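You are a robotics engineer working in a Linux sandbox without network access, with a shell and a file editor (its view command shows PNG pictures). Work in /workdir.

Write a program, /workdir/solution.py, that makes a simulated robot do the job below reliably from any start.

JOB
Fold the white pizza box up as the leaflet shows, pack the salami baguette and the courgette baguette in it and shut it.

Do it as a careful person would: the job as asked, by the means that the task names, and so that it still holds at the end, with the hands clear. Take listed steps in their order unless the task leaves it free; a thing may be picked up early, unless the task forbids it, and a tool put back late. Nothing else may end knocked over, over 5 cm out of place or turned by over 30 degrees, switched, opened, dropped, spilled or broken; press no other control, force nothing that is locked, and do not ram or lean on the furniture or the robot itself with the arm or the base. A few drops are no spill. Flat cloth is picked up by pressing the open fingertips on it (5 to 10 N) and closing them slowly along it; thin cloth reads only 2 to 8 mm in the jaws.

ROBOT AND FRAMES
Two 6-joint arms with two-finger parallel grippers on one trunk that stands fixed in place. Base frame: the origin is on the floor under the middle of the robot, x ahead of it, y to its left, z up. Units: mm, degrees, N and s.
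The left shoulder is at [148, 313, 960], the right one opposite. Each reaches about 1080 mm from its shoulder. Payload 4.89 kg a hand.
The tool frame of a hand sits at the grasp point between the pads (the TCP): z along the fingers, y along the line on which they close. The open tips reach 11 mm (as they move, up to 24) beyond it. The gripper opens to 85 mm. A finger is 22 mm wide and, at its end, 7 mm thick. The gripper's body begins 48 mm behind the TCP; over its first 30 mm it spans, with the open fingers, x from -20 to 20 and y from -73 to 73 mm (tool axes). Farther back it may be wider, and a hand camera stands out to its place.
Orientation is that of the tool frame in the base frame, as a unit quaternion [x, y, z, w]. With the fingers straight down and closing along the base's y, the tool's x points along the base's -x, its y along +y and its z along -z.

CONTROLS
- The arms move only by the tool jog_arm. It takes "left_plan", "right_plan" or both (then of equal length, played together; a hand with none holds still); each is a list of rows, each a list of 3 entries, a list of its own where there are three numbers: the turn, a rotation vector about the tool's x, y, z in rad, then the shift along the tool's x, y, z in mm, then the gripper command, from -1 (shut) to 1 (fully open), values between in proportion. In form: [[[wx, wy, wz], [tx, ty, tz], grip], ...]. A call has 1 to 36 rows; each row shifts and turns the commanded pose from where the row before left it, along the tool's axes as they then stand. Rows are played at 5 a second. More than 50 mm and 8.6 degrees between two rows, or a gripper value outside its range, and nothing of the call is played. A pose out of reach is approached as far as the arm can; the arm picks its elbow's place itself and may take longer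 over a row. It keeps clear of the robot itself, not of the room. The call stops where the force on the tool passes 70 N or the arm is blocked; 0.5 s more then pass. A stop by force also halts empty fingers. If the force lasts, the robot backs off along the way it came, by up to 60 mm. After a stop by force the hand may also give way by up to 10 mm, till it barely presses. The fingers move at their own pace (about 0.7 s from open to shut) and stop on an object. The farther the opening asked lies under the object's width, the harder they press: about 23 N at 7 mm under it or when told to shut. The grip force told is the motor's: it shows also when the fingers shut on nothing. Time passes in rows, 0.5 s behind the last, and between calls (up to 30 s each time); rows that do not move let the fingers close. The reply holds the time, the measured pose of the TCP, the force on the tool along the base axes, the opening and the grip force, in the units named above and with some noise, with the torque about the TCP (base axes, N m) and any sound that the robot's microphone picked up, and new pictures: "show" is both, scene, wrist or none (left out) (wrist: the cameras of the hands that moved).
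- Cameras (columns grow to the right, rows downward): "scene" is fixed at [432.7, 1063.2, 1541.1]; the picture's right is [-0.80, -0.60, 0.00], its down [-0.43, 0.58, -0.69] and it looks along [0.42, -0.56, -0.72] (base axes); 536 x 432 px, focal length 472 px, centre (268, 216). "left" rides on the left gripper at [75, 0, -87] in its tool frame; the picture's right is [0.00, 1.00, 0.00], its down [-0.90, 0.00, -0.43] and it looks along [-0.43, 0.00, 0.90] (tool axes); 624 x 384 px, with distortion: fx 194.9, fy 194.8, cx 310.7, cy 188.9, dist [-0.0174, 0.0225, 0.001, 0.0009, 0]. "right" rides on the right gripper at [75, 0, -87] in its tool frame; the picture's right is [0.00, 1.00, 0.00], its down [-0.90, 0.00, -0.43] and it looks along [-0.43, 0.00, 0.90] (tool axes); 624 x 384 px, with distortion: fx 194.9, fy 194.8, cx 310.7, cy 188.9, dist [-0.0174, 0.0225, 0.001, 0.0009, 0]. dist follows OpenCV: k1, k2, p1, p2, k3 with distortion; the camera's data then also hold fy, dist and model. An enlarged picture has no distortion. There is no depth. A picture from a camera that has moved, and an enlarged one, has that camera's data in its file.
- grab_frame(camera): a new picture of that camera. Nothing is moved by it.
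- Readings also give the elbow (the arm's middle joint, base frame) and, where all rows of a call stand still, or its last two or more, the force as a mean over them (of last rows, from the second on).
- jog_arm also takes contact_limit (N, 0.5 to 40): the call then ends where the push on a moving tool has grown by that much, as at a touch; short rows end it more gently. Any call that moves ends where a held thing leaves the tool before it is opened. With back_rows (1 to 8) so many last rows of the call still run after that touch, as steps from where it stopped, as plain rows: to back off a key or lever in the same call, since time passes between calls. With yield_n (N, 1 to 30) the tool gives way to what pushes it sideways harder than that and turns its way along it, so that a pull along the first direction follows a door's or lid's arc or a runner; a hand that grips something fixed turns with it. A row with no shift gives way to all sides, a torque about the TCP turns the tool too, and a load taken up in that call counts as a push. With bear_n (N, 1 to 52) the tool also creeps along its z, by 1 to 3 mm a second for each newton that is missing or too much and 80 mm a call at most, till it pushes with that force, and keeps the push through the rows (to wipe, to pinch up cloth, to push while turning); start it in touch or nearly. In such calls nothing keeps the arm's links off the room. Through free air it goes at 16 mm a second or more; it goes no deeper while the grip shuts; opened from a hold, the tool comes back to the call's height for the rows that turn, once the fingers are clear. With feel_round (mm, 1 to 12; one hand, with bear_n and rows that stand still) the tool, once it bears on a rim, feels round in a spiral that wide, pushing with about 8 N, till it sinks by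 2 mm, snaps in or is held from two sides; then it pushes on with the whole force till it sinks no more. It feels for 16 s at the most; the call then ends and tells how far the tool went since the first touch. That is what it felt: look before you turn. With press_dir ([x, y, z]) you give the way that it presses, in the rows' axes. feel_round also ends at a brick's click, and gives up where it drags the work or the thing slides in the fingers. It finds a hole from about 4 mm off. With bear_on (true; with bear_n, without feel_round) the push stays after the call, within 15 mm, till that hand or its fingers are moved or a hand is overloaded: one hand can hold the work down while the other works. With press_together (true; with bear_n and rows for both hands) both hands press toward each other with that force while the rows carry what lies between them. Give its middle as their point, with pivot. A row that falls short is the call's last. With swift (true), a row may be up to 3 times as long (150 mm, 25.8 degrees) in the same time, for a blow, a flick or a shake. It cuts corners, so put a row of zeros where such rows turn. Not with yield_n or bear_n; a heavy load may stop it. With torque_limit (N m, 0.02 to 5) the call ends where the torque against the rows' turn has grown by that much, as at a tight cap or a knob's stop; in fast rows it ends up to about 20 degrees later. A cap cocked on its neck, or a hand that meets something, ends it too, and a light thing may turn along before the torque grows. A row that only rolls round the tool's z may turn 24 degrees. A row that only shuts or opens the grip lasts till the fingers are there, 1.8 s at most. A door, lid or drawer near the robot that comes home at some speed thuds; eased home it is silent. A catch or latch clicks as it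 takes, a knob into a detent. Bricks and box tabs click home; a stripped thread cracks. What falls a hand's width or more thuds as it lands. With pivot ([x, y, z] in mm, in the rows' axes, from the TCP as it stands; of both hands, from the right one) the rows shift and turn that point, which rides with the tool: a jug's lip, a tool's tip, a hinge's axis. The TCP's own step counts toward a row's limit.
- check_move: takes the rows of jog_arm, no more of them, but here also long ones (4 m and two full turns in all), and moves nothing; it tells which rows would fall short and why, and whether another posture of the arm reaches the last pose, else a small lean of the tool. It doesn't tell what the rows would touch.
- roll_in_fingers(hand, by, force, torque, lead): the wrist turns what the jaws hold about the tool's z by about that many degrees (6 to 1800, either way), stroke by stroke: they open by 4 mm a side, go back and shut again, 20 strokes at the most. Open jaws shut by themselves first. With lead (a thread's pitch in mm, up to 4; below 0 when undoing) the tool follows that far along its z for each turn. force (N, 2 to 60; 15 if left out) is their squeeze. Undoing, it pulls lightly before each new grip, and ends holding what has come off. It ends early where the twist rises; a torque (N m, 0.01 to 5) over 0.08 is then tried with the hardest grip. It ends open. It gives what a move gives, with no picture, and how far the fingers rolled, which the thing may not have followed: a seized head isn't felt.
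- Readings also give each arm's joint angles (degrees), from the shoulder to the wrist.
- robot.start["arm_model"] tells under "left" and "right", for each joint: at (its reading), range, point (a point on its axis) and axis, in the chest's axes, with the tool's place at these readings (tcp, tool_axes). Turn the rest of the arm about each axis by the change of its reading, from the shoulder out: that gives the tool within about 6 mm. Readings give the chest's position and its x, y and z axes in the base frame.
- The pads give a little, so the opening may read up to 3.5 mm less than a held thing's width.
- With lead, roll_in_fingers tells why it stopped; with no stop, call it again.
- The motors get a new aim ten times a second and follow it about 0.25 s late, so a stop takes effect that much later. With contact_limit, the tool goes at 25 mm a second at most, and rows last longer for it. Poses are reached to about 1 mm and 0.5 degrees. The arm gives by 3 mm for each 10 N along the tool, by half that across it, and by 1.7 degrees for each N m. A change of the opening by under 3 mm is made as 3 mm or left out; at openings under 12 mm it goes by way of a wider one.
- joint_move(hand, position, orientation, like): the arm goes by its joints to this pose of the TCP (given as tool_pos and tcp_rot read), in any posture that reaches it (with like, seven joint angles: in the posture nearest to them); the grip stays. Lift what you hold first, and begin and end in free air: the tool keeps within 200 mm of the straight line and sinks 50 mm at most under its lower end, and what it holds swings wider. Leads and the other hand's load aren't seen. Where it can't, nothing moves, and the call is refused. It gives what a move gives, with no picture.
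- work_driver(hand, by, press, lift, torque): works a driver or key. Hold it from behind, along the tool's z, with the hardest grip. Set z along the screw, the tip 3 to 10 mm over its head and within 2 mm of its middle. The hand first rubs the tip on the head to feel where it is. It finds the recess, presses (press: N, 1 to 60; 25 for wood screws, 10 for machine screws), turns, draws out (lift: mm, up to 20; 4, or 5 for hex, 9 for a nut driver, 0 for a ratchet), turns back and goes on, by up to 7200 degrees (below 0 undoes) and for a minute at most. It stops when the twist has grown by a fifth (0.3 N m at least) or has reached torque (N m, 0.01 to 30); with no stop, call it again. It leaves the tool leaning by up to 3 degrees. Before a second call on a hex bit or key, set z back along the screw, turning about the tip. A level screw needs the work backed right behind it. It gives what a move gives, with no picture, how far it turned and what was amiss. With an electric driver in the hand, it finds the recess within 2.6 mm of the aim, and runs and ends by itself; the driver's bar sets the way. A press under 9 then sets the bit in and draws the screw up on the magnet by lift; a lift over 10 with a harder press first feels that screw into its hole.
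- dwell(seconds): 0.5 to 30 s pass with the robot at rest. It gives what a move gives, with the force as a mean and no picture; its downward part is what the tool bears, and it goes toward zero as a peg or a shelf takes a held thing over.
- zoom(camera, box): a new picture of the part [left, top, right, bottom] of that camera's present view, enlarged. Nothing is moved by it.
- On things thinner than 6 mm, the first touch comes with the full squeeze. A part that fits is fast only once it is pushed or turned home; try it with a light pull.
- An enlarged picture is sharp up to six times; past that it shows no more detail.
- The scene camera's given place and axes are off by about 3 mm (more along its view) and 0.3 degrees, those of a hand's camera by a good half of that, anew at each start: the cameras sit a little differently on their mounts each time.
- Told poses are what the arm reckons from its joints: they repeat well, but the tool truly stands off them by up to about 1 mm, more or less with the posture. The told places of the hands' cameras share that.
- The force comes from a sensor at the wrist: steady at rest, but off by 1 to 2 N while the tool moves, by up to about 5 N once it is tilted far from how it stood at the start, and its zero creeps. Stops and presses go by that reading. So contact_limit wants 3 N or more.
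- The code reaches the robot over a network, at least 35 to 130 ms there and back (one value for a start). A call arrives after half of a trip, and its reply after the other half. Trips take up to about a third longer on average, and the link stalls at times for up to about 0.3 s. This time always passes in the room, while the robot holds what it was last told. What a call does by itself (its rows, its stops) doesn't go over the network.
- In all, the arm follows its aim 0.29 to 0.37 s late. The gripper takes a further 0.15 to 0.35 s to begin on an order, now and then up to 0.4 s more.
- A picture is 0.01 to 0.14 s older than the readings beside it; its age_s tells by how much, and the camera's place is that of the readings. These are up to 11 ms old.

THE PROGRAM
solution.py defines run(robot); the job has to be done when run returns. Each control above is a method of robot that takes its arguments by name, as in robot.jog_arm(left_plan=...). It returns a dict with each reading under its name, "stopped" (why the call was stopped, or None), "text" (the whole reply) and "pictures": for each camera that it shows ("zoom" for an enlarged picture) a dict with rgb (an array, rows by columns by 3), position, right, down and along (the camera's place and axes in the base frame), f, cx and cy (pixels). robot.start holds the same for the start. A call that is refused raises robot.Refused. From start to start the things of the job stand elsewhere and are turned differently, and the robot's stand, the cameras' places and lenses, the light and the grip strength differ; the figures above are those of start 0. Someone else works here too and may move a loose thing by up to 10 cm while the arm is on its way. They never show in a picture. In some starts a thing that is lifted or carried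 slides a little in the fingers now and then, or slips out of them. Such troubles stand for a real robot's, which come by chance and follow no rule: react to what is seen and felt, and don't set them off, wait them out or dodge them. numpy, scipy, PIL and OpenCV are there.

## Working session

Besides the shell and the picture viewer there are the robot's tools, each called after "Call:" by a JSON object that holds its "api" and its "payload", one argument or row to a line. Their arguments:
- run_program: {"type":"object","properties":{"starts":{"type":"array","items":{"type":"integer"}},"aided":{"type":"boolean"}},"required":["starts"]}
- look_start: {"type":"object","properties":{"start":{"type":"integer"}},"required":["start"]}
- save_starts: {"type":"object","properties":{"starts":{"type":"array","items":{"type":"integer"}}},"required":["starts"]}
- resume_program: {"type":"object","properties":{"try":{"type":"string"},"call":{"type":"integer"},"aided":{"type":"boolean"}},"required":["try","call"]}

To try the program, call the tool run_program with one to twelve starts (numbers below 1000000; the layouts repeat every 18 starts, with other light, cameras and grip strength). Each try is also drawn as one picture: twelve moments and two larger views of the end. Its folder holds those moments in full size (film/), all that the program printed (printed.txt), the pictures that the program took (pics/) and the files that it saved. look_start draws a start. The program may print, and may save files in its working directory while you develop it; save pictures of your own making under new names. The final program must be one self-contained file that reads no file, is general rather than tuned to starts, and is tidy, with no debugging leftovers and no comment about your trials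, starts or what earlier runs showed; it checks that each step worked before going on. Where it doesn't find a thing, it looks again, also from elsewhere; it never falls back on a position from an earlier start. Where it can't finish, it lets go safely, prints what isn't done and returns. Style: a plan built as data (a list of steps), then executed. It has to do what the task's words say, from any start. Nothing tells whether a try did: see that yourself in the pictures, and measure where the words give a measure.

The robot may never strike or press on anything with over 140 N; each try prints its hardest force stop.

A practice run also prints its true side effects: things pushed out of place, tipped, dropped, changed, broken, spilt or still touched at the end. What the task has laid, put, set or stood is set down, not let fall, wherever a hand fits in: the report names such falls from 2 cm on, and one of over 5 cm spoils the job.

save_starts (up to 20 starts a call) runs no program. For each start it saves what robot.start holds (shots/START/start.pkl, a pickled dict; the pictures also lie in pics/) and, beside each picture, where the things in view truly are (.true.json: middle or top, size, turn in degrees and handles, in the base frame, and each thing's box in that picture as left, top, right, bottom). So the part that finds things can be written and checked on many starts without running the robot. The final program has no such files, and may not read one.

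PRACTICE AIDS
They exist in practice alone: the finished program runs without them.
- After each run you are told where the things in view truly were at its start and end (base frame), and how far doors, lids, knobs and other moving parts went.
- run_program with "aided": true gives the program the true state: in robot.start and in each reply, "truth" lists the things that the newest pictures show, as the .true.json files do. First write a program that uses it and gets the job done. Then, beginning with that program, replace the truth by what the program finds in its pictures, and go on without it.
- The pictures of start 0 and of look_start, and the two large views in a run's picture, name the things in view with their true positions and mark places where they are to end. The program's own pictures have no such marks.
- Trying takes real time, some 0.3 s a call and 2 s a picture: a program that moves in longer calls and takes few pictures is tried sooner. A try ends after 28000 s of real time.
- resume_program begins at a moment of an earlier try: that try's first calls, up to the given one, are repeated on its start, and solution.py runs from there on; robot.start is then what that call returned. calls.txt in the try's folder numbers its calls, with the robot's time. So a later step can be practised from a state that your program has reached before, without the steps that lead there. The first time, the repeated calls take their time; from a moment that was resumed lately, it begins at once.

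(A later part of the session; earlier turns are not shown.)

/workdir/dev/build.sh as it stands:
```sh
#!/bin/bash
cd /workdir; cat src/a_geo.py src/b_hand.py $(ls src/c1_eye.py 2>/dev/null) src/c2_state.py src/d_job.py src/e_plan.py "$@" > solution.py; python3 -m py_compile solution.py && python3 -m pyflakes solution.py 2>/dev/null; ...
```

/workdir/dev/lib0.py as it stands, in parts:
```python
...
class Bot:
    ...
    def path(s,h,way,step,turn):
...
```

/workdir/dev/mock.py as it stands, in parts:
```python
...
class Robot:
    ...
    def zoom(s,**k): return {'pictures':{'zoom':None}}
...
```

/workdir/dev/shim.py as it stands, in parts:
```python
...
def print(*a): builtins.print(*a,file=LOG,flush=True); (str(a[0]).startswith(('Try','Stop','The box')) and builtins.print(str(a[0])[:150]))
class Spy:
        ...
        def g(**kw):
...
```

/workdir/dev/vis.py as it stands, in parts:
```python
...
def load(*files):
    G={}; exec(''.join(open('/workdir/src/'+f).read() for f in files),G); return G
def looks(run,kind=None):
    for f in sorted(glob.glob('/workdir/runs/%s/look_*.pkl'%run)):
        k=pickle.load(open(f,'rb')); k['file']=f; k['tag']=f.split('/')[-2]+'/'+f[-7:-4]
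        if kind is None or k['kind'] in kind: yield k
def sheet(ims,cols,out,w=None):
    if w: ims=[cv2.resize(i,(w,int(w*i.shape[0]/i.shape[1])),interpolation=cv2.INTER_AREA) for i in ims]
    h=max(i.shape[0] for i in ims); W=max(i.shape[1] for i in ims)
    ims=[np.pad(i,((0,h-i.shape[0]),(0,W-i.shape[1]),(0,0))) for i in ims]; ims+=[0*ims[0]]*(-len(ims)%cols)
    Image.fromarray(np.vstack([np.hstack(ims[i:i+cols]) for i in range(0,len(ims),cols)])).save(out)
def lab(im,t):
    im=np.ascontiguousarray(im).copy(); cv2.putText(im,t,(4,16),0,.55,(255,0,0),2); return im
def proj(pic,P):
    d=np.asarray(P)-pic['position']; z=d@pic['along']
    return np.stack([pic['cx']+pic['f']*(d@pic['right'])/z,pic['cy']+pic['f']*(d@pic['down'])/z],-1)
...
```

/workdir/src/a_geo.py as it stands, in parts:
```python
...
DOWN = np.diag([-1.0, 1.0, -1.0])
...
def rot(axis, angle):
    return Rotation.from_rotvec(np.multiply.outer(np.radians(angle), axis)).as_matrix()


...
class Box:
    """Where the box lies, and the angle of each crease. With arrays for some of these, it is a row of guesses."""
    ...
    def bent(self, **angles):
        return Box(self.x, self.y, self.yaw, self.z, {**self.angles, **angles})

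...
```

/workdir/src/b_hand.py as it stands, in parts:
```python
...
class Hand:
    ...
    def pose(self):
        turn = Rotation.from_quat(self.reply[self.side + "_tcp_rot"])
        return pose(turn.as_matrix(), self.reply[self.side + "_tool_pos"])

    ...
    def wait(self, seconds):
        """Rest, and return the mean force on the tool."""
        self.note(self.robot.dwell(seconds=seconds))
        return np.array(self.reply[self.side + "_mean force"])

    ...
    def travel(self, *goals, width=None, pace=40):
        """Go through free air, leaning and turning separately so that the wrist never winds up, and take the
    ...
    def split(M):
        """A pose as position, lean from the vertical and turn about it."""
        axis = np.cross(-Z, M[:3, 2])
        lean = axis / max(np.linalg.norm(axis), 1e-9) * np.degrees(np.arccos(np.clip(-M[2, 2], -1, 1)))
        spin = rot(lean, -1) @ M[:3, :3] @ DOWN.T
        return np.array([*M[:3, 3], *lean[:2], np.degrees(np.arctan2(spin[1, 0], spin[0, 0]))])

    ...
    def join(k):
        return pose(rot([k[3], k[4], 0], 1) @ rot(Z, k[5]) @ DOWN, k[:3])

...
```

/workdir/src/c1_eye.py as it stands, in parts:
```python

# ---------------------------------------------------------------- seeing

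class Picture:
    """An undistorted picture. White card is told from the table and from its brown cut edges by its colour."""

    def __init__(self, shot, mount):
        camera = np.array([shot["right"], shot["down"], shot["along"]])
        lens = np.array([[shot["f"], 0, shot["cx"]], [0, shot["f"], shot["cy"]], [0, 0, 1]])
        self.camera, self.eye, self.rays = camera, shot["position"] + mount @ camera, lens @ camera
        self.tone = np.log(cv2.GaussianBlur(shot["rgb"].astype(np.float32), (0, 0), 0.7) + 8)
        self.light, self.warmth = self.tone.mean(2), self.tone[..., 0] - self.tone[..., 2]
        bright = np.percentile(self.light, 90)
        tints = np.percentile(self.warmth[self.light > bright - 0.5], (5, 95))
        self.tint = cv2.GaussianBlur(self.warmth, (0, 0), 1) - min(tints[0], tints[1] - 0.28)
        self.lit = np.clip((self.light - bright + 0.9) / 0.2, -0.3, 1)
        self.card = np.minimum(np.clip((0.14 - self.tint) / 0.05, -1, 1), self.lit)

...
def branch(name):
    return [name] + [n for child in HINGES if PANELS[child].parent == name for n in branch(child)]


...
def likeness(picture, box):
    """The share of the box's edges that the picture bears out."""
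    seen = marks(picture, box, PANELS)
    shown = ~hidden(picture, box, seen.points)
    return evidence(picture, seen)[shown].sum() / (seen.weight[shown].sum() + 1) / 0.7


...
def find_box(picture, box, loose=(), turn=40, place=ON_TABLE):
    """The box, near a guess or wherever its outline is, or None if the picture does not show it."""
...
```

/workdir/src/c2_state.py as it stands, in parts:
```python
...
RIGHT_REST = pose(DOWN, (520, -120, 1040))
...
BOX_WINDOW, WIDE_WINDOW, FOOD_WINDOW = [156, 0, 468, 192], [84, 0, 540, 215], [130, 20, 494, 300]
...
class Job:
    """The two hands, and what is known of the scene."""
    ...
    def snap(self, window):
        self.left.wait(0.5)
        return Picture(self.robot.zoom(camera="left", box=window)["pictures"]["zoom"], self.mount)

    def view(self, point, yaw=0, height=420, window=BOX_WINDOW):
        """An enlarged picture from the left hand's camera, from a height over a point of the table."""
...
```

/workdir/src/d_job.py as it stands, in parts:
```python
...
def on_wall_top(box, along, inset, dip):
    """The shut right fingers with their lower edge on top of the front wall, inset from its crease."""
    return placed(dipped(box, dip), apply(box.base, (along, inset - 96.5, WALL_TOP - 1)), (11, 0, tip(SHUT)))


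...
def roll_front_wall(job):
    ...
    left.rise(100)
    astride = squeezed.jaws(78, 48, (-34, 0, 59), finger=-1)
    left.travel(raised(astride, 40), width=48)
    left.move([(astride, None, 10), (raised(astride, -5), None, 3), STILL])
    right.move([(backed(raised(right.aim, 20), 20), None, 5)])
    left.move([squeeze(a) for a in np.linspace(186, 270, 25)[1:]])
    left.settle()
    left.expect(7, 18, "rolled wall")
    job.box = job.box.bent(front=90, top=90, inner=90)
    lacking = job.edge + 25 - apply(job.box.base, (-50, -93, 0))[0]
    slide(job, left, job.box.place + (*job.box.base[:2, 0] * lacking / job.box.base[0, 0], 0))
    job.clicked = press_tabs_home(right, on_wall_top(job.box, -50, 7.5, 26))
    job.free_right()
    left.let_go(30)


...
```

Call:
{"api": "save_starts", "payload": {
  "starts": [9040,9041,9042,9043,9044,9045,9046,9047,9048,9049,9050,9051,9052,9053,9054,9055,9056,9057,9058,9059]
}}

```text
shots/9040: start.pkl, pics/000_scene.true.json, pics/000_right.true.json, pics/000_left.true.json
shots/9041: start.pkl, pics/000_scene.true.json, pics/000_right.true.json, pics/000_left.true.json
shots/9042: start.pkl, pics/000_scene.true.json, pics/000_right.true.json, pics/000_left.true.json
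shots/9043: start.pkl, pics/000_scene.true.json, pics/000_right.true.json, pics/000_left.true.json
shots/9044: start.pkl, pics/000_scene.true.json, pics/000_right.true.json, pics/000_left.true.json
shots/9045: start.pkl, pics/000_scene.true.json, pics/000_right.true.json, pics/000_left.true.json
shots/9046: start.pkl, pics/000_scene.true.json, pics/000_right.true.json, pics/000_left.true.json
shots/9047: start.pkl, pics/000_scene.true.json, pics/000_right.true.json, pics/000_left.true.json
shots/9048: start.pkl, pics/000_scene.true.json, pics/000_right.true.json, pics/000_left.true.json
shots/9049: start.pkl, pics/000_scene.true.json, pics/000_right.true.json, pics/000_left.true.json
shots/9050: start.pkl, pics/000_scene.true.json, pics/000_right.true.json, pics/000_left.true.json
shots/9051: start.pkl, pics/000_scene.true.json, pics/000_right.true.json, pics/000_left.true.json
shots/9052: start.pkl, pics/000_scene.true.json, pics/000_right.true.json, pics/000_left.true.json
shots/9053: start.pkl, pics/000_scene.true.json, pics/000_right.true.json, pics/000_left.true.json
shots/9054: start.pkl, pics/000_scene.true.json, pics/000_right.true.json, pics/000_left.true.json
shots/9055: start.pkl, pics/000_scene.true.json, pics/000_right.true.json, pics/000_left.true.json
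shots/9056: start.pkl, pics/000_scene.true.json, pics/000_right.true.json, pics/000_left.true.json
shots/9057: start.pkl, pics/000_scene.true.json, pics/000_right.true.json, pics/000_left.true.json
shots/9058: start.pkl, pics/000_scene.true.json, pics/000_right.true.json, pics/000_left.true.json
shots/9059: start.pkl, pics/000_scene.true.json, pics/000_right.true.json, pics/000_left.true.json
```

```bash
cd /workdir && cat > /tmp/t2.py <<'E'
import pickle,glob,numpy as np,cv2,sys
sys.path.insert(0,'dev')
from vis import *
rows=[];IM={}
for f in sorted(glob.glob('/workdir/shots/*/start.pkl'),key=lambda f:int(f.split('/')[-2])):
    s=pickle.load(open(f,'rb')); im=s['pictures']['left']['rgb']; b=cv2.GaussianBlur(im.astype(np.float32),(0,0),.7)
    tone=np.log(b+8); light=tone.mean(2); w=tone[...,0]-tone[...,2]; g=tone[...,1]-(tone[...,0]+tone[...,2])/2
    br=np.percentile(light,90); clip=b.max(2)>=245; m=(light>br-.6)&~clip
    t=np.percentile(w[m],(3,90)); tab=m&(abs(w-t[1])<.04); n=int(f.split('/')[-2]); IM[n]=im
    rows.append((n,clip.mean()*100,(b.min(2)>245).mean()*100,*t,np.median(g[tab]),*np.median(b[tab],0),np.median(abs(im.astype(float)-b)[tab])))
rows=np.array(rows); np.set_printoptions(precision=2,suppress=True,linewidth=200)
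print('n clip allclip w3 w90 green  R G B noise')
print(np.percentile(rows,[0,5,25,50,75,95,100],axis=0))
pick=[int(rows[np.argsort(s*rows[:,c])[i],0]) for c,s in ((6,-1),(6,1),(4,-1),(4,1),(5,1),(5,-1)) for i in (0,1)]
print(rows[[list(rows[:,0]).index(p) for p in pick]])
sheet([lab(IM[p],str(p)) for p in pick],4,'/tmp/m.png',400)
E
python3 /tmp/t2.py
```

```text
n clip allclip w3 w90 green  R G B noise
[[   0.      0.      0.     -0.09    0.21    0.01  137.13  117.69   86.35    0.33]
 [   3.85    0.      0.     -0.02    0.32    0.03  170.12  139.79   97.38    0.39]
 [9001.25    5.74    0.48    0.01    0.4     0.04  196.37  155.91  114.69    0.66]
 [9020.5    13.74    5.36    0.03    0.45    0.05  206.43  169.55  126.24    1.91]
 [9039.75   16.47    6.27    0.05    0.53    0.06  217.64  178.2   139.11    4.8 ]
 [9055.15   20.46    8.17    0.12    0.65    0.07  222.26  193.5   156.63    9.17]
 [9059.     25.97   11.01    0.14    0.73    0.1   239.37  214.4   180.87   22.52]]
[[9026.     14.83    6.84    0.02    0.39    0.06  239.37  210.58  164.66    0.53]
 [9005.      6.12    0.34   -0.06    0.26    0.05  228.85  214.4   180.87    0.61]
 [9032.      0.      0.      0.04    0.45    0.07  137.13  117.69   86.35    0.4 ]
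 [   3.      1.97    0.89    0.03    0.47    0.06  147.8   124.54   91.2     0.5 ]
 [9010.     14.41    5.29    0.1     0.73    0.04  194.38  138.44   90.53    1.82]
 [9059.     17.43    0.      0.14    0.71    0.04  199.16  143.56   95.66    4.03]
 [   5.     19.5    11.01    0.11    0.21    0.01  189.22  172.98  155.3     0.85]
 [9005.      6.12    0.34   -0.06    0.26    0.05  228.85  214.4   180.87    0.61]
 [   5.     19.5    11.01    0.11    0.21    0.01  189.22  172.98  155.3     0.85]
 [9006.     11.68    4.96    0.01    0.37    0.02  217.66  180.12  147.42    3.84]
 [9009.     25.97    8.13    0.04    0.66    0.1   217.73  158.89  108.7     6.63]
 [9018.     22.58    5.71    0.02    0.59    0.08  210.68  164.97  113.27    6.83]]
```

View /tmp/m.png

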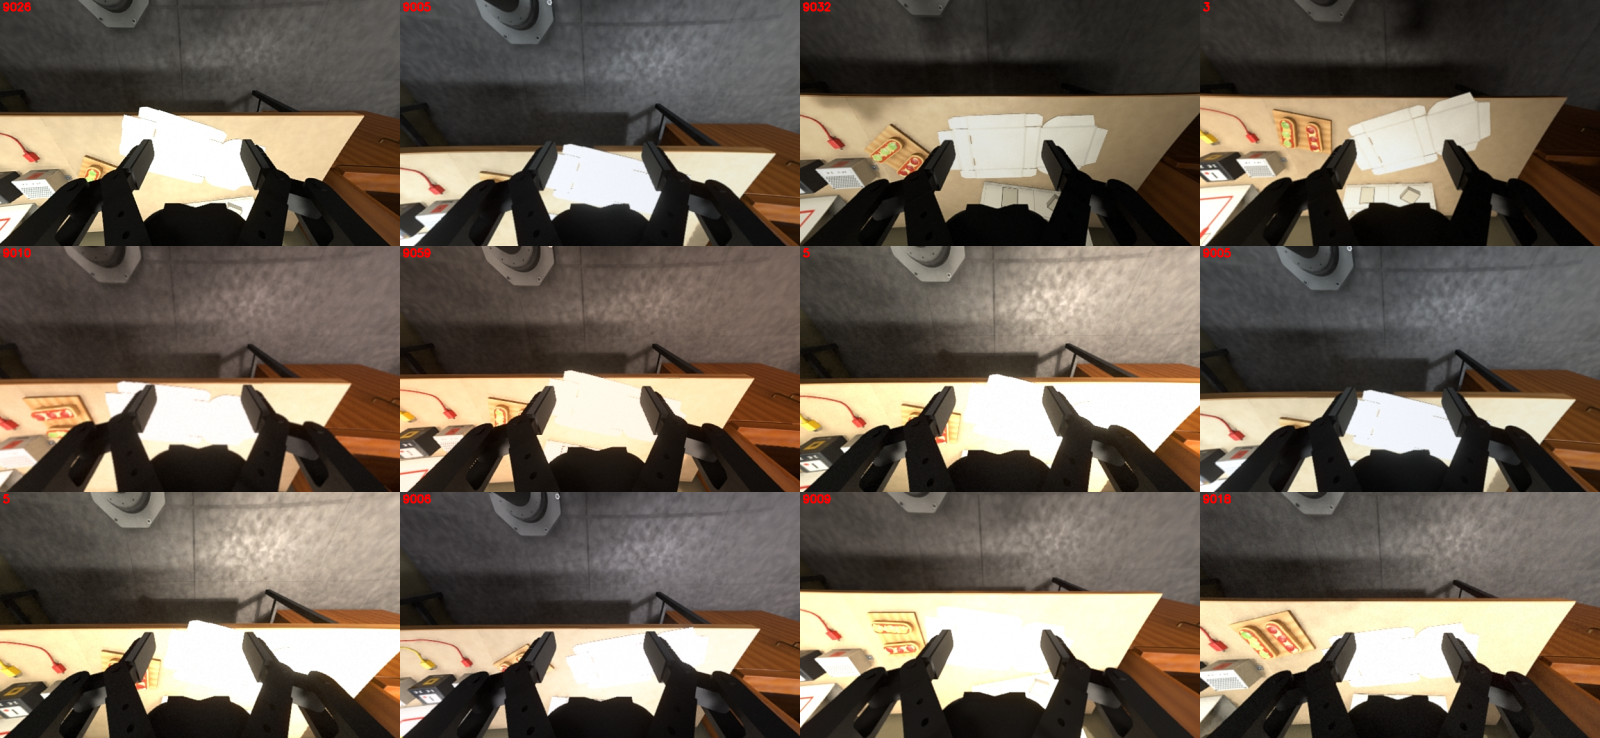

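```bash
cd /workdir && cat > /tmp/t4.py <<'E'
import sys; sys.path.insert(0,'dev')
from vis import *
np.set_printoptions(precision=2,suppress=True,linewidth=200)
for r in ['066_start3617','054_start3604','054_start3601','066_start3611']:
    rows=[]
    for k in list(looks(r))[:24]:
        im=k['pic']['rgb'].astype(float); g=im.mean(2)
        rows.append((g.mean(),np.median(g),((im/255)**2.2).mean()*100,(g<np.percentile(g,90)*.55).mean()*100,np.percentile(g,90)))
    rows=np.array(rows); print(r)
    for n,c in zip(('mean','med','lin','dark%','p90'),rows.T): print('  ',n,' '.join('%3.0f'%v for v in c))
rows=[]
for f in sorted(glob.glob('/workdir/shots/*/start.pkl'),key=lambda f:int(f.split('/')[-2])):
    s=pickle.load(open(f,'rb')); im=s['pictures']['left']['rgb'].astype(float)
    rows.append((int(f.split('/')[-2]),im.mean(),((im/255)**2.2).mean()*100))
rows=np.array(rows); print(np.percentile(rows,[0,5,25,50,75,95,100],axis=0)); print(rows[np.argsort(-rows[:,1])[:8]])
for r in ['066_start3617','054_start3604','054_start3601','066_start3611']:
    f=sorted(glob.glob('runs/%s/pics/*left.png'%r))
    if f: im=np.array(Image.open(f[0]))[...,:3].astype(float); print(r,f[0],im.mean())
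E
python3 /tmp/t4.py; ls runs/066_start3617/pics | head -5
```

```text
066_start3617
   mean 138 116 121 127 193 166 176 168 177 162 170 175 149 126 163 171 145 121 173 149 120 166 139 171
   med 138  88 120 126 228 186 207 179 209 192 199 199 162 115 185 195 154 111 199 160 111 190 147 196
   lin  36  28  25  28  62  49  52  49  53  45  51  54  40  31  47  51  38  28  53  40  28  49  35  51
   dark%  46  60  34  35  18  23  20  17  19  25  28  26  37  55  28  28  37  54  28  36  54  29  37  28
   p90 237 231 198 209 245 233 229 228 230 218 234 244 228 229 234 244 222 217 246 226 217 242 213 244
054_start3604
   mean 126 113 139 136 141 151 163 151 152 155 139 154 139 138 138 139 132 145 126 131 135 130 120 124
   med 127 110 143 141 146 167 170 170 156 173 148 165 148 144 146 147 138 151 122 138 129 122 112 117
   lin  29  27  33  31  34  42  46  44  39  45  37  43  35  34  34  34  31  37  28  29  32  29  25  27
   dark%  49  57  28  28  40  28  40  34  40  39  45  43  43  44  43  43  44  39  40  32  40  40  42  41
   p90 222 224 219 215 220 238 251 247 237 246 241 248 227 227 227 227 217 230 207 189 218 207 194 200
054_start3601
   mean  96  87 103  90 114 110 113 110 110 116 112 113  99  97 105 103 104 110 102  90  95  83  83  86
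   med 103 101 106  92 113 117 113 120 109 123 116 114 102 101 109 107 108 114 105 104 103  94  96 100
   lin  15  14  17  13  19  20  19  20  18  21  20  20  15  15  18  17  17  19  15  13  15  11  12  13
   dark%  29  44  30  30  13  22  13  28  13  17  24  23  25  25  25  25  26  25  22  35  33  37  38  40
   p90 154 161 161 141 152 167 151 170 146 160 164 163 145 145 156 152 154 161 146 146 152 137 138 145
066_start3611
   mean 100  97  94  92 137 108 132 122 133 125 125 112 115 115 118 127 115 124 120 104 103  97  99  93
   med 107 113 101 100 139 120 133 136 134 137 132 115 119 119 123 132 121 129 123 120 114 110 114 108
   lin  16  17  14  13  29  20  26  26  27  25  26  20  21  21  23  27  22  25  22  18  17  16  17  15
   dark%  26  41  21  21  13  27  13  30  13  17  25  23  24  25  25  24  26  25  23  35  31  35  36  36
   p90 156 175 138 136 184 169 177 189 178 171 185 161 168 169 174 187 171 182 170 169 160 157 161 150
[[   0.     69.13   13.69]
 [   3.85   76.52   15.39]
 [9001.25   88.41   17.98]
 [9020.5    92.77   21.03]
 [9039.75  100.3    23.02]
 [9055.15  111.62   27.99]
 [9059.    123.71   32.44]]
[[   5.    123.71   32.44]
 [9009.    119.96   31.61]
 [  16.    115.27   29.03]
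 [9018.    113.19   28.28]
 [9013.    111.35   27.94]
 [9017.    106.94   23.95]
 [   1.    106.92   24.89]
 [   4.    106.65   24.69]]
066_start3617 runs/066_start3617/pics/000_left.png 107.48876396679131
054_start3604 runs/054_start3604/pics/000_left.png 97.89539652332621
054_start3601 runs/054_start3601/pics/000_left.png 78.018635372151
066_start3611 runs/066_start3611/pics/000_left.png 77.00124922097578
000_left.json
000_left.png
000_right.json
000_right.png
000_scene.json
```

```bash
cd /workdir && cat > /tmp/x1.py <<'E'

def run(robot):
    import pickle
    job=Job(robot); out=[]
    job.right.travel(RIGHT_REST)
    job.box=Box(700,540,0,740)
    def take(tag):
        job.left.wait(1)
        out.append((tag+' full',robot.grab_frame(camera='left')['pictures']['left']))
        for n,w in (('box',BOX_WINDOW),('low',[156,70,468,192]),('small',[280,110,340,150])):
            out.append((tag+' '+n,robot.zoom(camera='left',box=w)['pictures']['zoom']))
    job.view((680,540),0); take('a')
    job.left.travel(pose(rot(Y,-15)@DOWN,job.left.aim[:3,3]+(20,0,0))); take('tilt')
    job.view((680,540),0,300); take('low')
    pickle.dump([(t,dict(p)) for t,p in out],open('x.pkl','wb'))
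E
dev/build.sh /tmp/x1.py
```

```text
(no output)
```

Call:
{"api": "run_program", "payload": {
  "starts": [5,9009],
  "aided": true
}}

```text
start 5: the program ran to its end; ended at 17 s after 23 calls; force stops 0; side effects: none; picture: runs/070_start5/film.png
truly, at the start (base frame, mm): white pizza box middle [738.0, 522.0, 741.0], turned -17.0 degrees; salami baguette middle [792.0, 232.0, 763.0], turned 171.0 degrees; white pizza box inside top [738.0, 523.0, 743.0], turned -17.0 degrees; courgette baguette middle [770.0, 143.0, 763.0], turned 163.0 degrees; white pizza box left front ear middle [592.0, 438.0, 741.0], turned to -0.0 degrees (shut 90.0, open 0.0); white pizza box left side middle [627.0, 555.0, 741.0], turned to 0.0 degrees (shut 90.0, open 0.0); red plug middle [756.0, -58.0, 747.0], turned -81.0 degrees; white pizza box wall top middle [695.0, 380.0, 741.0], turned to -0.0 degrees (shut 90.0, open 0.0); white pizza box inner wall middle [687.0, 354.0, 741.0], turned to 0.0 degrees (shut 90.0, open 0.0); white pizza box front wall middle [703.0, 406.0, 741.0], turned to -0.0 degrees (shut 90.0, open 0.0); yellow plug middle [758.0, -198.0, 747.0], turned -81.0 degrees; white pizza box left back ear middle [662.0, 670.0, 741.0], turned to 0.0 degrees (shut 90.0, open 0.0); serving board middle [781.0, 188.0, 746.0], turned 166.0 degrees; white pizza box right front ear middle [813.0, 371.0, 741.0], turned to -0.0 degrees (shut 90.0, open 0.0); white pizza box back wall middle [773.0, 637.0, 741.0], turned to -0.0 degrees (shut 90.0, open 0.0)
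truly, at the end (base frame, mm): white pizza box middle [738.0, 522.0, 741.0], turned -17.0 degrees; salami baguette middle [792.0, 232.0, 763.0], turned 171.0 degrees; white pizza box inside top [738.0, 523.0, 743.0], turned -17.0 degrees; courgette baguette middle [770.0, 143.0, 763.0], turned 163.0 degrees; white pizza box left side middle [627.0, 555.0, 741.0], turned to 0.0 degrees (shut 90.0, open 0.0); white pizza box back wall middle [773.0, 637.0, 741.0], turned to -0.0 degrees (shut 90.0, open 0.0); white pizza box right side middle [848.0, 488.0, 741.0], turned to 0.0 degrees (shut 90.0, open 0.0); white pizza box front wall middle [703.0, 406.0, 741.0], turned to -0.0 degrees (shut 90.0, open 0.0); white pizza box left back ear middle [662.0, 670.0, 741.0], turned to 0.0 degrees (shut 90.0, open 0.0); white pizza box wall top middle [695.0, 380.0, 741.0], turned to -0.0 degrees (shut 90.0, open 0.0); white pizza box left front ear middle [592.0, 438.0, 741.0], turned to -0.0 degrees (shut 90.0, open 0.0); white pizza box right back ear middle [883.0, 603.0, 741.0], turned to 0.0 degrees (shut 90.0, open 0.0); white pizza box inner wall middle [687.0, 354.0, 741.0], turned to 0.0 degrees (shut 90.0, open 0.0); white pizza box right front ear middle [813.0, 371.0, 741.0], turned to -0.0 degrees (shut 90.0, open 0.0); white pizza box lid middle [806.0, 748.0, 741.0], turned to 0.0 degrees (shut 90.0, open 0.0); white pizza box left lid wing middle [706.0, 782.0, 741.0], turned to 0.0 degrees (shut 90.0, open 0.0)
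truly, parts that move: white pizza box left front ear turns from 90 (shut) to 0 (open) degrees: -0 at the start, -0 to -0 on the way, -0 at the end; white pizza box left side turns from 90 (shut) to 0 (open) degrees: 0 at the start, 0 to 0 on the way, 0 at the end; white pizza box wall top turns from 90 (shut) to 0 (open) degrees: -0 at the start, -0 to -0 on the way, -0 at the end; white pizza box inner wall turns from 90 (shut) to 0 (open) degrees: 0 at the start, 0 to 0 on the way, 0 at the end; white pizza box front wall turns from 90 (shut) to 0 (open) degrees: -0 at the start, -0 to -0 on the way, -0 at the end; white pizza box left back ear turns from 90 (shut) to 0 (open) degrees: 0 at the start, 0 to 0 on the way, 0 at the end; white pizza box right front ear turns from 90 (shut) to 0 (open) degrees: -0 at the start, -0 to -0 on the way, -0 at the end; white pizza box back wall turns from 90 (shut) to 0 (open) degrees: -0 at the start, -0 to -0 on the way, -0 at the end

start 9009: the program ran to its end; ended at 15 s after 23 calls; force stops 0; side effects: none; picture: runs/070_start9009/film.png
truly, at the start (base frame, mm): white pizza box middle [799.0, 465.0, 741.0], turned -9.0 degrees; salami baguette middle [809.0, 173.0, 763.0], turned 95.0 degrees; white pizza box inside top [799.0, 466.0, 743.0], turned -9.0 degrees; courgette baguette middle [717.0, 172.0, 763.0], turned 87.0 degrees; white pizza box left side middle [685.0, 483.0, 741.0], turned to 0.0 degrees (shut 90.0, open 0.0); white pizza box left back ear middle [704.0, 602.0, 741.0], turned to 0.0 degrees (shut 90.0, open 0.0); red plug middle [756.0, -58.0, 747.0], turned -81.0 degrees; white pizza box left front ear middle [666.0, 362.0, 741.0], turned to -0.0 degrees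 (shut 90.0, open 0.0); serving board middle [764.0, 172.0, 746.0], turned 90.0 degrees; white pizza box left lid wing middle [733.0, 718.0, 741.0], turned to 0.0 degrees (shut 90.0, open 0.0); white pizza box back wall middle [818.0, 584.0, 741.0], turned to -0.0 degrees (shut 90.0, open 0.0); yellow plug middle [758.0, -198.0, 747.0], turned -81.0 degrees; white pizza box front wall middle [780.0, 345.0, 741.0], turned to -0.0 degrees (shut 90.0, open 0.0); white pizza box wall top middle [776.0, 318.0, 741.0], turned to -0.0 degrees (shut 90.0, open 0.0); white pizza box lid middle [837.0, 698.0, 741.0], turned to 0.0 degrees (shut 90.0, open 0.0)
truly, at the end (base frame, mm): white pizza box middle [799.0, 465.0, 741.0], turned -9.0 degrees; salami baguette middle [809.0, 173.0, 763.0], turned 95.0 degrees; white pizza box inside top [799.0, 466.0, 743.0], turned -9.0 degrees; courgette baguette middle [717.0, 172.0, 763.0], turned 87.0 degrees; white pizza box left back ear middle [704.0, 602.0, 741.0], turned to 0.0 degrees (shut 90.0, open 0.0); white pizza box left side middle [685.0, 483.0, 741.0], turned to 0.0 degrees (shut 90.0, open 0.0); white pizza box back wall middle [818.0, 584.0, 741.0], turned to -0.0 degrees (shut 90.0, open 0.0); white pizza box left lid wing middle [733.0, 718.0, 741.0], turned to 0.0 degrees (shut 90.0, open 0.0); white pizza box left front ear middle [666.0, 362.0, 741.0], turned to -0.0 degrees (shut 90.0, open 0.0); white pizza box lid middle [837.0, 698.0, 741.0], turned to 0.0 degrees (shut 90.0, open 0.0); white pizza box front wall middle [780.0, 345.0, 741.0], turned to -0.0 degrees (shut 90.0, open 0.0); white pizza box right back ear middle [932.0, 565.0, 741.0], turned to 0.0 degrees (shut 90.0, open 0.0); white pizza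 box right side middle [913.0, 446.0, 741.0], turned to 0.0 degrees (shut 90.0, open 0.0); white pizza box wall top middle [776.0, 318.0, 741.0], turned to -0.0 degrees (shut 90.0, open 0.0); white pizza box inner wall middle [771.0, 292.0, 741.0], turned to 0.0 degrees (shut 90.0, open 0.0); white pizza box right lid wing middle [942.0, 684.0, 741.0], turned to 0.0 degrees (shut 90.0, open 0.0)
truly, parts that move: white pizza box left side turns from 90 (shut) to 0 (open) degrees: 0 at the start, 0 to 0 on the way, 0 at the end; white pizza box left back ear turns from 90 (shut) to 0 (open) degrees: 0 at the start, 0 to 0 on the way, 0 at the end; white pizza box left front ear turns from 90 (shut) to 0 (open) degrees: -0 at the start, -0 to -0 on the way, -0 at the end; white pizza box left lid wing turns from 90 (shut) to 0 (open) degrees: 0 at the start, 0 to 0 on the way, 0 at the end; white pizza box back wall turns from 90 (shut) to 0 (open) degrees: -0 at the start, -0 to -0 on the way, -0 at the end; white pizza box front wall turns from 90 (shut) to 0 (open) degrees: -0 at the start, -0 to -0 on the way, -0 at the end; white pizza box wall top turns from 90 (shut) to 0 (open) degrees: -0 at the start, -0 to -0 on the way, -0 at the end; white pizza box lid turns from 90 (shut) to 0 (open) degrees: 0 at the start, 0 to 0 on the way, 0 at the end
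```

```bash
cd /workdir && cat > /tmp/t5.py <<'E'
import sys; sys.path.insert(0,'dev')
from vis import *
ims=[]
for s in (5,9009):
    for t,p in pickle.load(open('runs/070_start%d/x.pkl'%s,'rb')):
        im=p['rgb']; P=np.array([[738,522,743],[660,300,740]]) if s==5 else np.array([[790,500,743],[620,520,740]])
        v=[]
        if 'full' not in t:
          for u,w in proj(p,P).astype(int):
            if 3<u<im.shape[1]-3 and 3<w<im.shape[0]-3: v.append(im[w-3:w+3,u-3:u+3].mean((0,1)).round())
        print(s,t,im.shape,im.mean().round(),*v)
        if 'small' not in t: ims.append(lab(im,'%d %s'%(s,t)))
sheet(ims,6,'/tmp/m.png',300)
E
python3 /tmp/t5.py
```

```text
5 a full (384, 624, 3) 132.0
5 a box (382, 624, 3) 174.0 [254. 254. 250.] [210. 180. 134.]
5 a low (382, 624, 3) 191.0 [254. 254. 241.] [201. 171. 127.]
5 a small (382, 624, 3) 241.0 [254. 254. 254.]
5 tilt full (384, 624, 3) 144.0
5 tilt box (382, 624, 3) 208.0 [254. 245. 214.] [192. 164. 122.]
5 tilt low (382, 624, 3) 204.0 [254. 249. 218.]
5 tilt small (382, 624, 3) 252.0
5 low full (384, 624, 3) 154.0
5 low box (382, 624, 3) 189.0 [254. 254. 228.]
5 low low (382, 624, 3) 216.0 [254. 254. 232.]
5 low small (382, 624, 3) 217.0
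9009 a full (384, 624, 3) 137.0
9009 a box (382, 624, 3) 149.0 [255. 254. 232.] [190. 159. 120.]
9009 a low (382, 624, 3) 174.0 [255. 255. 232.] [189. 158. 120.]
9009 a small (382, 624, 3) 200.0
9009 tilt full (384, 624, 3) 143.0
9009 tilt box (382, 624, 3) 199.0 [255. 253. 228.]
9009 tilt low (382, 624, 3) 197.0 [255. 251. 225.]
9009 tilt small (382, 624, 3) 232.0 [252. 238. 214.]
9009 low full (384, 624, 3) 146.0
9009 low box (382, 624, 3) 153.0 [254. 249. 223.] [167. 138. 104.]
9009 low low (382, 624, 3) 173.0 [249. 235. 211.] [158. 130.  98.]
9009 low small (382, 624, 3) 172.0
```

View /tmp/m.png

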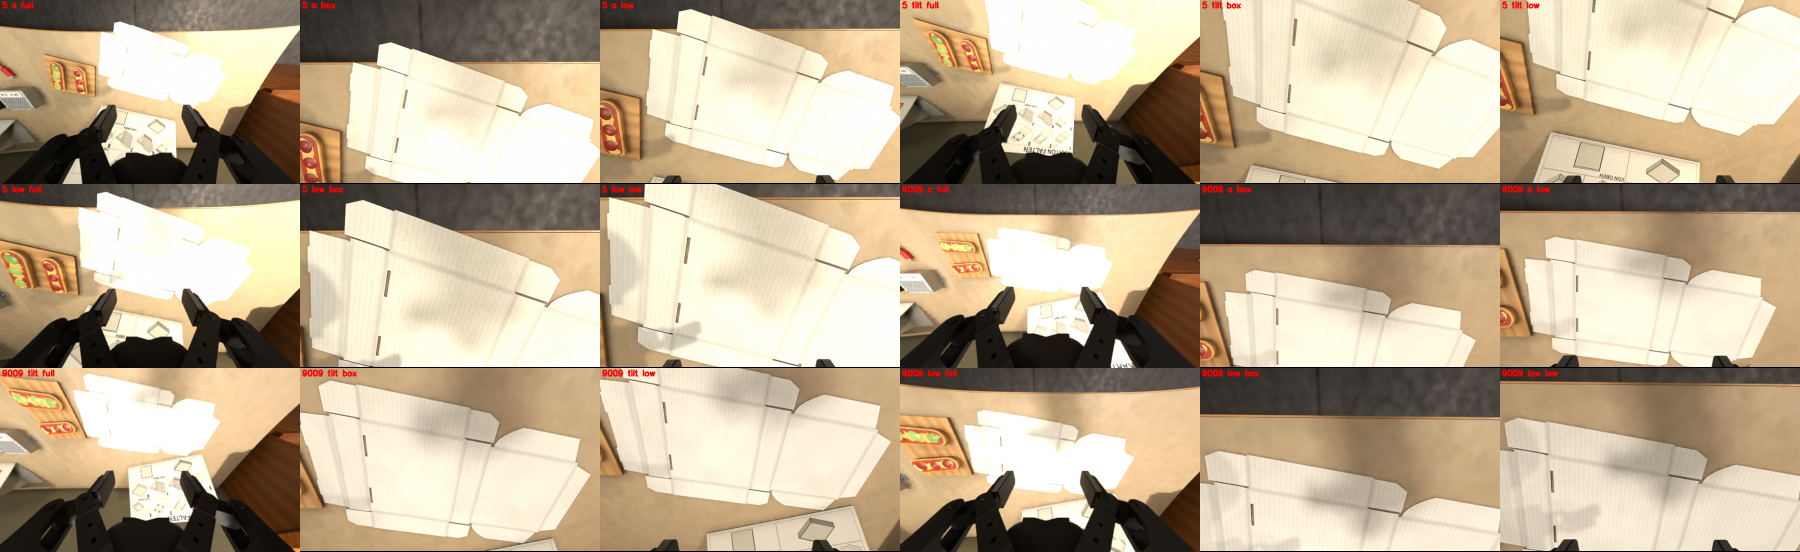

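```bash
cd /workdir && cat > /tmp/t3.py <<'E'
import sys; sys.path.insert(0,'dev')
from vis import *
np.set_printoptions(precision=2,suppress=True,linewidth=200)
def refs(im):
    b=cv2.GaussianBlur(im.astype(np.float32),(0,0),.7)[::2,::2]
    tone=np.log(b+8); light=tone.mean(2); w=tone[...,0]-tone[...,2]
    br=np.percentile(light,90); ok=b.max(2)<245; o=[]
    for d in (.5,.7):
        u=np.percentile(w[(light>br-d)&ok],(5,80,95)); o+=[u[0],u[1]-.28,min(u[0],u[2]-.28),min(u[0],u[1]-.27)]
    return o
R={g:[] for g in (1,1.3,1.55,1.8)}
for r in sorted(glob.glob('runs/04[69]_*')+glob.glob('runs/054_*')+glob.glob('runs/066_*')):
    L=list(looks(r[5:],('box','wide')))[::4]
    base=np.median([refs(k['pic']['rgb'])[0] for k in L]); p90=np.median([np.percentile(k['pic']['rgb'].mean(2),90) for k in L])
    for k in L:
        for g in R: R[g].append(np.array(refs(np.clip(k['pic']['rgb']*(1 if g==1 else g*190/p90),0,255)))-base)
print('cols: p5, p80-.28, min(p5,p95-.28), min(p5,p80-.27) for d=.5, .7')
for g in R: print(g); print(np.percentile(R[g],[0,2,50,98,100],axis=0))
for s in (5,9009):
    for t,p in pickle.load(open('runs/070_start%d/x.pkl'%s,'rb')):
        if 'box' in t: print(s,t,np.array(refs(p['rgb'])))
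E
python3 /tmp/t3.py
```

```text
cols: p5, p80-.28, min(p5,p95-.28), min(p5,p80-.27) for d=.5, .7
1
[[-0.07 -0.24 -0.07 -0.23 -0.07 -0.04 -0.07 -0.07]
 [-0.03 -0.19 -0.03 -0.18 -0.02 -0.03 -0.02 -0.02]
 [ 0.   -0.    0.   -0.    0.    0.    0.    0.  ]
 [ 0.01  0.03  0.01  0.01  0.01  0.04  0.01  0.01]
 [ 0.02  0.04  0.02  0.02  0.03  0.04  0.03  0.03]]
1.3
[[-0.09 -0.03 -0.09 -0.09 -0.09 -0.01 -0.09 -0.09]
 [-0.02 -0.02 -0.02 -0.02 -0.01 -0.01 -0.01 -0.01]
 [ 0.01  0.02  0.01  0.01  0.01  0.02  0.01  0.01]
 [ 0.03  0.05  0.03  0.03  0.03  0.06  0.03  0.03]
 [ 0.05  0.06  0.04  0.04  0.21  0.06  0.21  0.04]]
1.55
[[-0.09 -0.22 -0.09 -0.21 -0.07 -0.21 -0.07 -0.2 ]
 [-0.04 -0.21 -0.05 -0.2  -0.03 -0.2  -0.04 -0.19]
 [ 0.02  0.02  0.02  0.01  0.02  0.03  0.02  0.02]
 [ 0.18  0.06  0.07  0.06  0.21  0.07  0.15  0.06]
 [ 0.25  0.07  0.19  0.08  0.25  0.08  0.25  0.09]]
1.8
[[-0.11 -0.21 -0.11 -0.2  -0.11 -0.2  -0.11 -0.19]
 [-0.06 -0.21 -0.09 -0.2  -0.05 -0.2  -0.05 -0.19]
 [ 0.01  0.02  0.01  0.01  0.01  0.02  0.01  0.01]
 [ 0.16  0.11  0.14  0.05  0.12  0.15  0.09  0.06]
 [ 0.26  0.28  0.2   0.09  0.26  0.29  0.22  0.13]]
5 a box [0.19 0.17 0.19 0.18 0.19 0.18 0.19 0.19]
5 tilt box [0.17 0.2  0.17 0.17 0.17 0.2  0.17 0.17]
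5 low box [0.15 0.11 0.15 0.12 0.15 0.14 0.15 0.15]
9009 a box [0.16 0.16 0.16 0.16 0.16 0.16 0.16 0.16]
9009 tilt box [0.16 0.18 0.16 0.16 0.16 0.18 0.16 0.16]
9009 low box [0.16 0.15 0.16 0.16 0.16 0.16 0.16 0.16]
```

```bash
cd /workdir && python3 - <<'E'
s=open('/tmp/t3.py').read()
a=s.index("    for d in (.5,.7):"); b=s.index("    return o")
s=s[:a]+"""    for d in (.6,.75):
        m=light>br-d; lo=np.percentile(w[m&ok],4); t=np.percentile(w[m],(80,88)); o+=[lo,t[0]-.28,t[1]-.28,min(lo,t[1]-.27)]
"""+s[b:]
open('/tmp/t3.py','w').write(s)
E
python3 /tmp/t3.py | head -26
```

```text
cols: p5, p80-.28, min(p5,p95-.28), min(p5,p80-.27) for d=.5, .7
1
[[-0.08 -0.25 -0.02 -0.08 -0.08 -0.03 -0.02 -0.08]
 [-0.04 -0.13 -0.02 -0.04 -0.03 -0.03 -0.01 -0.03]
 [ 0.    0.    0.01  0.    0.    0.    0.02  0.  ]
 [ 0.01  0.04  0.15  0.01  0.01  0.04  0.17  0.01]
 [ 0.02  0.04  0.25  0.02  0.03  0.05  0.25  0.03]]
1.3
[[-0.09 -0.16 -0.02 -0.09 -0.09 -0.07 -0.02 -0.09]
 [-0.02 -0.08 -0.02 -0.02 -0.01 -0.04 -0.01 -0.01]
 [ 0.01  0.01  0.02  0.01  0.01  0.01  0.02  0.01]
 [ 0.03  0.05  0.16  0.03  0.03  0.05  0.19  0.03]
 [ 0.09  0.05  0.24  0.04  0.13  0.05  0.24  0.04]]
1.55
[[-0.09 -0.23 -0.13 -0.12 -0.08 -0.21 -0.13 -0.12]
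 [-0.03 -0.19 -0.09 -0.09 -0.03 -0.19 -0.09 -0.08]
 [ 0.02 -0.    0.02  0.01  0.02 -0.    0.02  0.01]
 [ 0.14  0.05  0.07  0.04  0.1   0.05  0.1   0.05]
 [ 0.24  0.06  0.13  0.07  0.19  0.06  0.14  0.07]]
1.8
[[-0.12 -0.33 -0.21 -0.2  -0.11 -0.3  -0.21 -0.2 ]
 [-0.07 -0.28 -0.19 -0.18 -0.05 -0.27 -0.2  -0.19]
 [ 0.01 -0.11 -0.04 -0.04  0.01 -0.11 -0.03 -0.03]
 [ 0.13  0.05  0.06  0.04  0.06  0.05  0.06  0.04]
 [ 0.25  0.06  0.08  0.06  0.25  0.06  0.1   0.06]]
5 a box [0.19 0.13 0.16 0.17 0.18 0.14 0.16 0.17]
```

```bash
cd /workdir && python3 - <<'E'
p='src/c1_eye.py'; s=open(p).read()
old=s[s.index("        tints = np.percentile"):s.index("        self.lit = ")]
new='''        pale = self.light > bright - 0.75
        white = np.percentile(self.warmth[pale & (self.tone.max(2) < np.log(GLARE + 8))], 4)
        table = np.percentile(self.warmth[pale], 88)
        self.tint = cv2.GaussianBlur(self.warmth, (0, 0), 1) - min(white, table - 0.24)
'''
s=s.replace(old,new).replace('''# ---------------------------------------------------------------- seeing

''','''# ---------------------------------------------------------------- seeing

GLARE = 245  # pixels brighter than this have lost their colour


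''')
open(p,'w').write(s)
p='src/d_job.py'; s=open(p).read()
s=s.replace("    job.box = job.box.bent(front=90, top=90, inner=90)\n","    job.box = job.box.bent(**TRAY)\n")
open(p,'w').write(s)
E
cat > /tmp/t1.py <<'E'
import sys; sys.path.insert(0,'dev')
from vis import *
G=load('a_geo.py','c1_eye.py'); globals().update({k:v for k,v in G.items() if not k.startswith('__')})
TRAY = dict.fromkeys(branch("near") + branch("far") + branch("front"), 90.0)
def sh(n): return ''.join(w[0] for w in n.split()) if ' ' in n else n
for k in list(looks('066_start3617',('box',)))+[k for r in (3611,3614,3615,3612,3608) for k in looks('066_start%d'%r,('box',)) if k['loose'][0]=='front']:
    p=Picture(k['pic'],k['mount']); b=Box(*k['prior'])
    if k['clicked']: b=b.bent(**TRAY)
    t=find_box(p,b,k['loose'])
    print(k['tag'],t and (np.round(t.place,1),round(likeness(p,t),2),' '.join('%s=%.0f'%(sh(n),t[n]) for n in k['loose'] if abs(t[n])>4)))
E
python3 /tmp/t1.py
```

```text
066_start3617/016 (array([836.8, 557.4,  17.8]), np.float64(0.76), '')
066_start3617/024 (array([834.8, 556.3,  17.7]), np.float64(0.5), '')
066_start3617/027 (array([836.9, 556.9,  17.7]), np.float64(0.66), '')
066_start3617/030 (array([835.3, 559.7,  17.7]), np.float64(0.52), '')
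066_start3617/033 (array([835.2, 558.3,  17.8]), np.float64(0.72), '')
066_start3617/042 (array([742.7, 554.5,  16.2]), np.float64(0.83), '')
066_start3617/056 (array([740.7, 553. ,  15.8]), np.float64(0.77), 'near=87 nfe=-13 nbe=-12')
066_start3617/068 (array([694.2, 524.1, -30. ]), np.float64(0.78), 'near=86 nfe=-12 nbe=-12')
066_start3617/077 (array([693.8, 524.2, -30. ]), np.float64(0.75), 'near=86 nfe=-12 nbe=-12')
066_start3617/098 (array([691.7, 524.3, -29.6]), np.float64(0.67), 'near=86 nfe=-12 nbe=-12 far=87 ffe=-12 fbe=-11')
066_start3617/107 (array([692. , 524.7, -29.6]), np.float64(0.7), 'near=86 nfe=-12 nbe=-12 far=87 ffe=-12 fbe=-11')
066_start3617/116 (array([691.8, 524.4, -29.6]), np.float64(0.7), 'near=86 nfe=-12 nbe=-12 far=86 ffe=-11 fbe=-11')
066_start3617/133 (array([690.8, 524. , -29.7]), np.float64(0.7), 'near=86 nfe=-12 nbe=-12 far=87 ffe=-12 fbe=-12')
066_start3617/139 (array([690.8, 524.3, -29.7]), np.float64(0.7), 'near=86 nfe=-12 nbe=-12 far=87 ffe=-13 fbe=-12')
066_start3617/154 (array([694.8, 521.5, -28.8]), np.float64(0.7), 'near=86 nfe=-12 nbe=-12 far=69 ffe=-11 fbe=-11')
066_start3617/168 (array([694.1, 521.4, -28.5]), np.float64(0.71), 'near=86 nfe=-12 nbe=-12 far=87 ffe=-13 fbe=-13')
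066_start3617/177 (array([693.9, 521.4, -28.5]), np.float64(0.7), 'near=86 nfe=-12 nbe=-12 far=87 ffe=-13 fbe=-13')
066_start3617/183 (array([694. , 521.1, -28.5]), np.float64(0.71), 'near=86 nfe=-12 nbe=-12 far=87 ffe=-13 fbe=-13')
066_start3617/194 (array([697.4, 518.3, -27.6]), np.float64(0.71), 'near=86 nfe=-12 nbe=-12 far=69 ffe=-11 fbe=-11')
066_start3611/225 (array([704.6, 499.2, -29.4]), np.float64(0.67), 'front=89 top=90 inner=91')
066_start3611/237 (array([676.2, 460.5,  17.8]), np.float64(0.67), 'front=89 top=90 inner=91')
066_start3614/223 (array([710.9, 501.7, -29.8]), np.float64(0.66), 'front=90 top=90 inner=89')
066_start3614/229 (array([710.7, 501.7, -29.8]), np.float64(0.66), 'front=90 top=90 inner=90')
066_start3614/241 (array([682.5, 459.7,  17.9]), np.float64(0.68), 'front=90 top=90 inner=89')
066_start3615/225 (array([709. , 496.7, -29.7]), np.float64(0.55), 'front=90 top=90 inner=90')
066_start3615/231 (array([708.9, 497.1, -29.7]), np.float64(0.55), 'front=90 top=90 inner=90')
066_start3615/237 (array([709.1, 496.8, -29.6]), np.float64(0.55), 'front=90 top=90 inner=90')
066_start3615/252 (array([682.6, 459.4,  18. ]), np.float64(0.61), 'front=90 top=90 inner=90')
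066_start3612/222 (array([712.8, 501. , -29.3]), np.float64(0.7), 'front=91 top=90 inner=89')
066_start3612/234 (array([684.5, 459. ,  17.9]), np.float64(0.7), 'front=91 top=90 inner=88')
066_start3608/224 (array([710.6, 499.5, -28.9]), np.float64(0.63), 'front=90 top=90 inner=90')
066_start3608/236 (array([683.8, 460.4,  18. ]), np.float64(0.68), 'front=90 top=90 inner=90')
```

```bash
cd /workdir && python3 - <<'E'
p='src/d_job.py'; s=open(p).read()
s=s.replace("    job.box = job.box.bent(**TRAY)\n","    job.box = job.box.bent(front=90, top=90, inner=90)\n")
s=s.replace("""on_wall_top(job.box, -50, 7.5, 26))
""","""on_wall_top(job.box, -50, 7.5, 26))
    if job.clicked:
        job.box = job.box.bent(**TRAY)
""")
open(p,'w').write(s)
import pickle,glob,numpy as np,cv2
rows=[]
for f in sorted(glob.glob('/workdir/shots/*/start.pkl'),key=lambda f:int(f.split('/')[-2])):
    s=pickle.load(open(f,'rb')); im=s['pictures']['left']['rgb'].astype(np.float32); n=int(f.split('/')[-2])
    d=(im-cv2.GaussianBlur(im,(0,0),1))[10:100,380:600]; g=im.mean(2)
    e=np.abs(np.diff(g[220:330,200:420],axis=1)); e2=np.abs(g[220:330,206:420]-g[220:330,200:414])
    rows.append((n,n%18,(d[...,0]-d[...,2]).std(),np.percentile(e,99.5)/np.percentile(e2,99)))
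rows=np.array(rows); np.set_printoptions(precision=2,suppress=True)
print(np.percentile(rows,[0,50,100],axis=0)); print(rows[np.argsort(-rows[:,2])[:5]]); print(rows[np.argsort(rows[:,3])[:5]])
E
dev/build.sh dev/shim.py
```

```text
[[   0.      0.      0.45    0.3 ]
 [9020.5     8.      0.67    0.45]
 [9059.     17.      1.19    0.66]]
[[9013.     13.      1.19    0.4 ]
 [9052.     16.      1.16    0.39]
 [9051.     15.      1.13    0.46]
 [9003.      3.      1.12    0.3 ]
 [9018.      0.      1.11    0.47]]
[[9003.      3.      1.12    0.3 ]
 [9021.      3.      0.5     0.32]
 [9043.      7.      0.72    0.32]
 [   7.      7.      0.51    0.33]
 [9010.     10.      0.78    0.33]]
```

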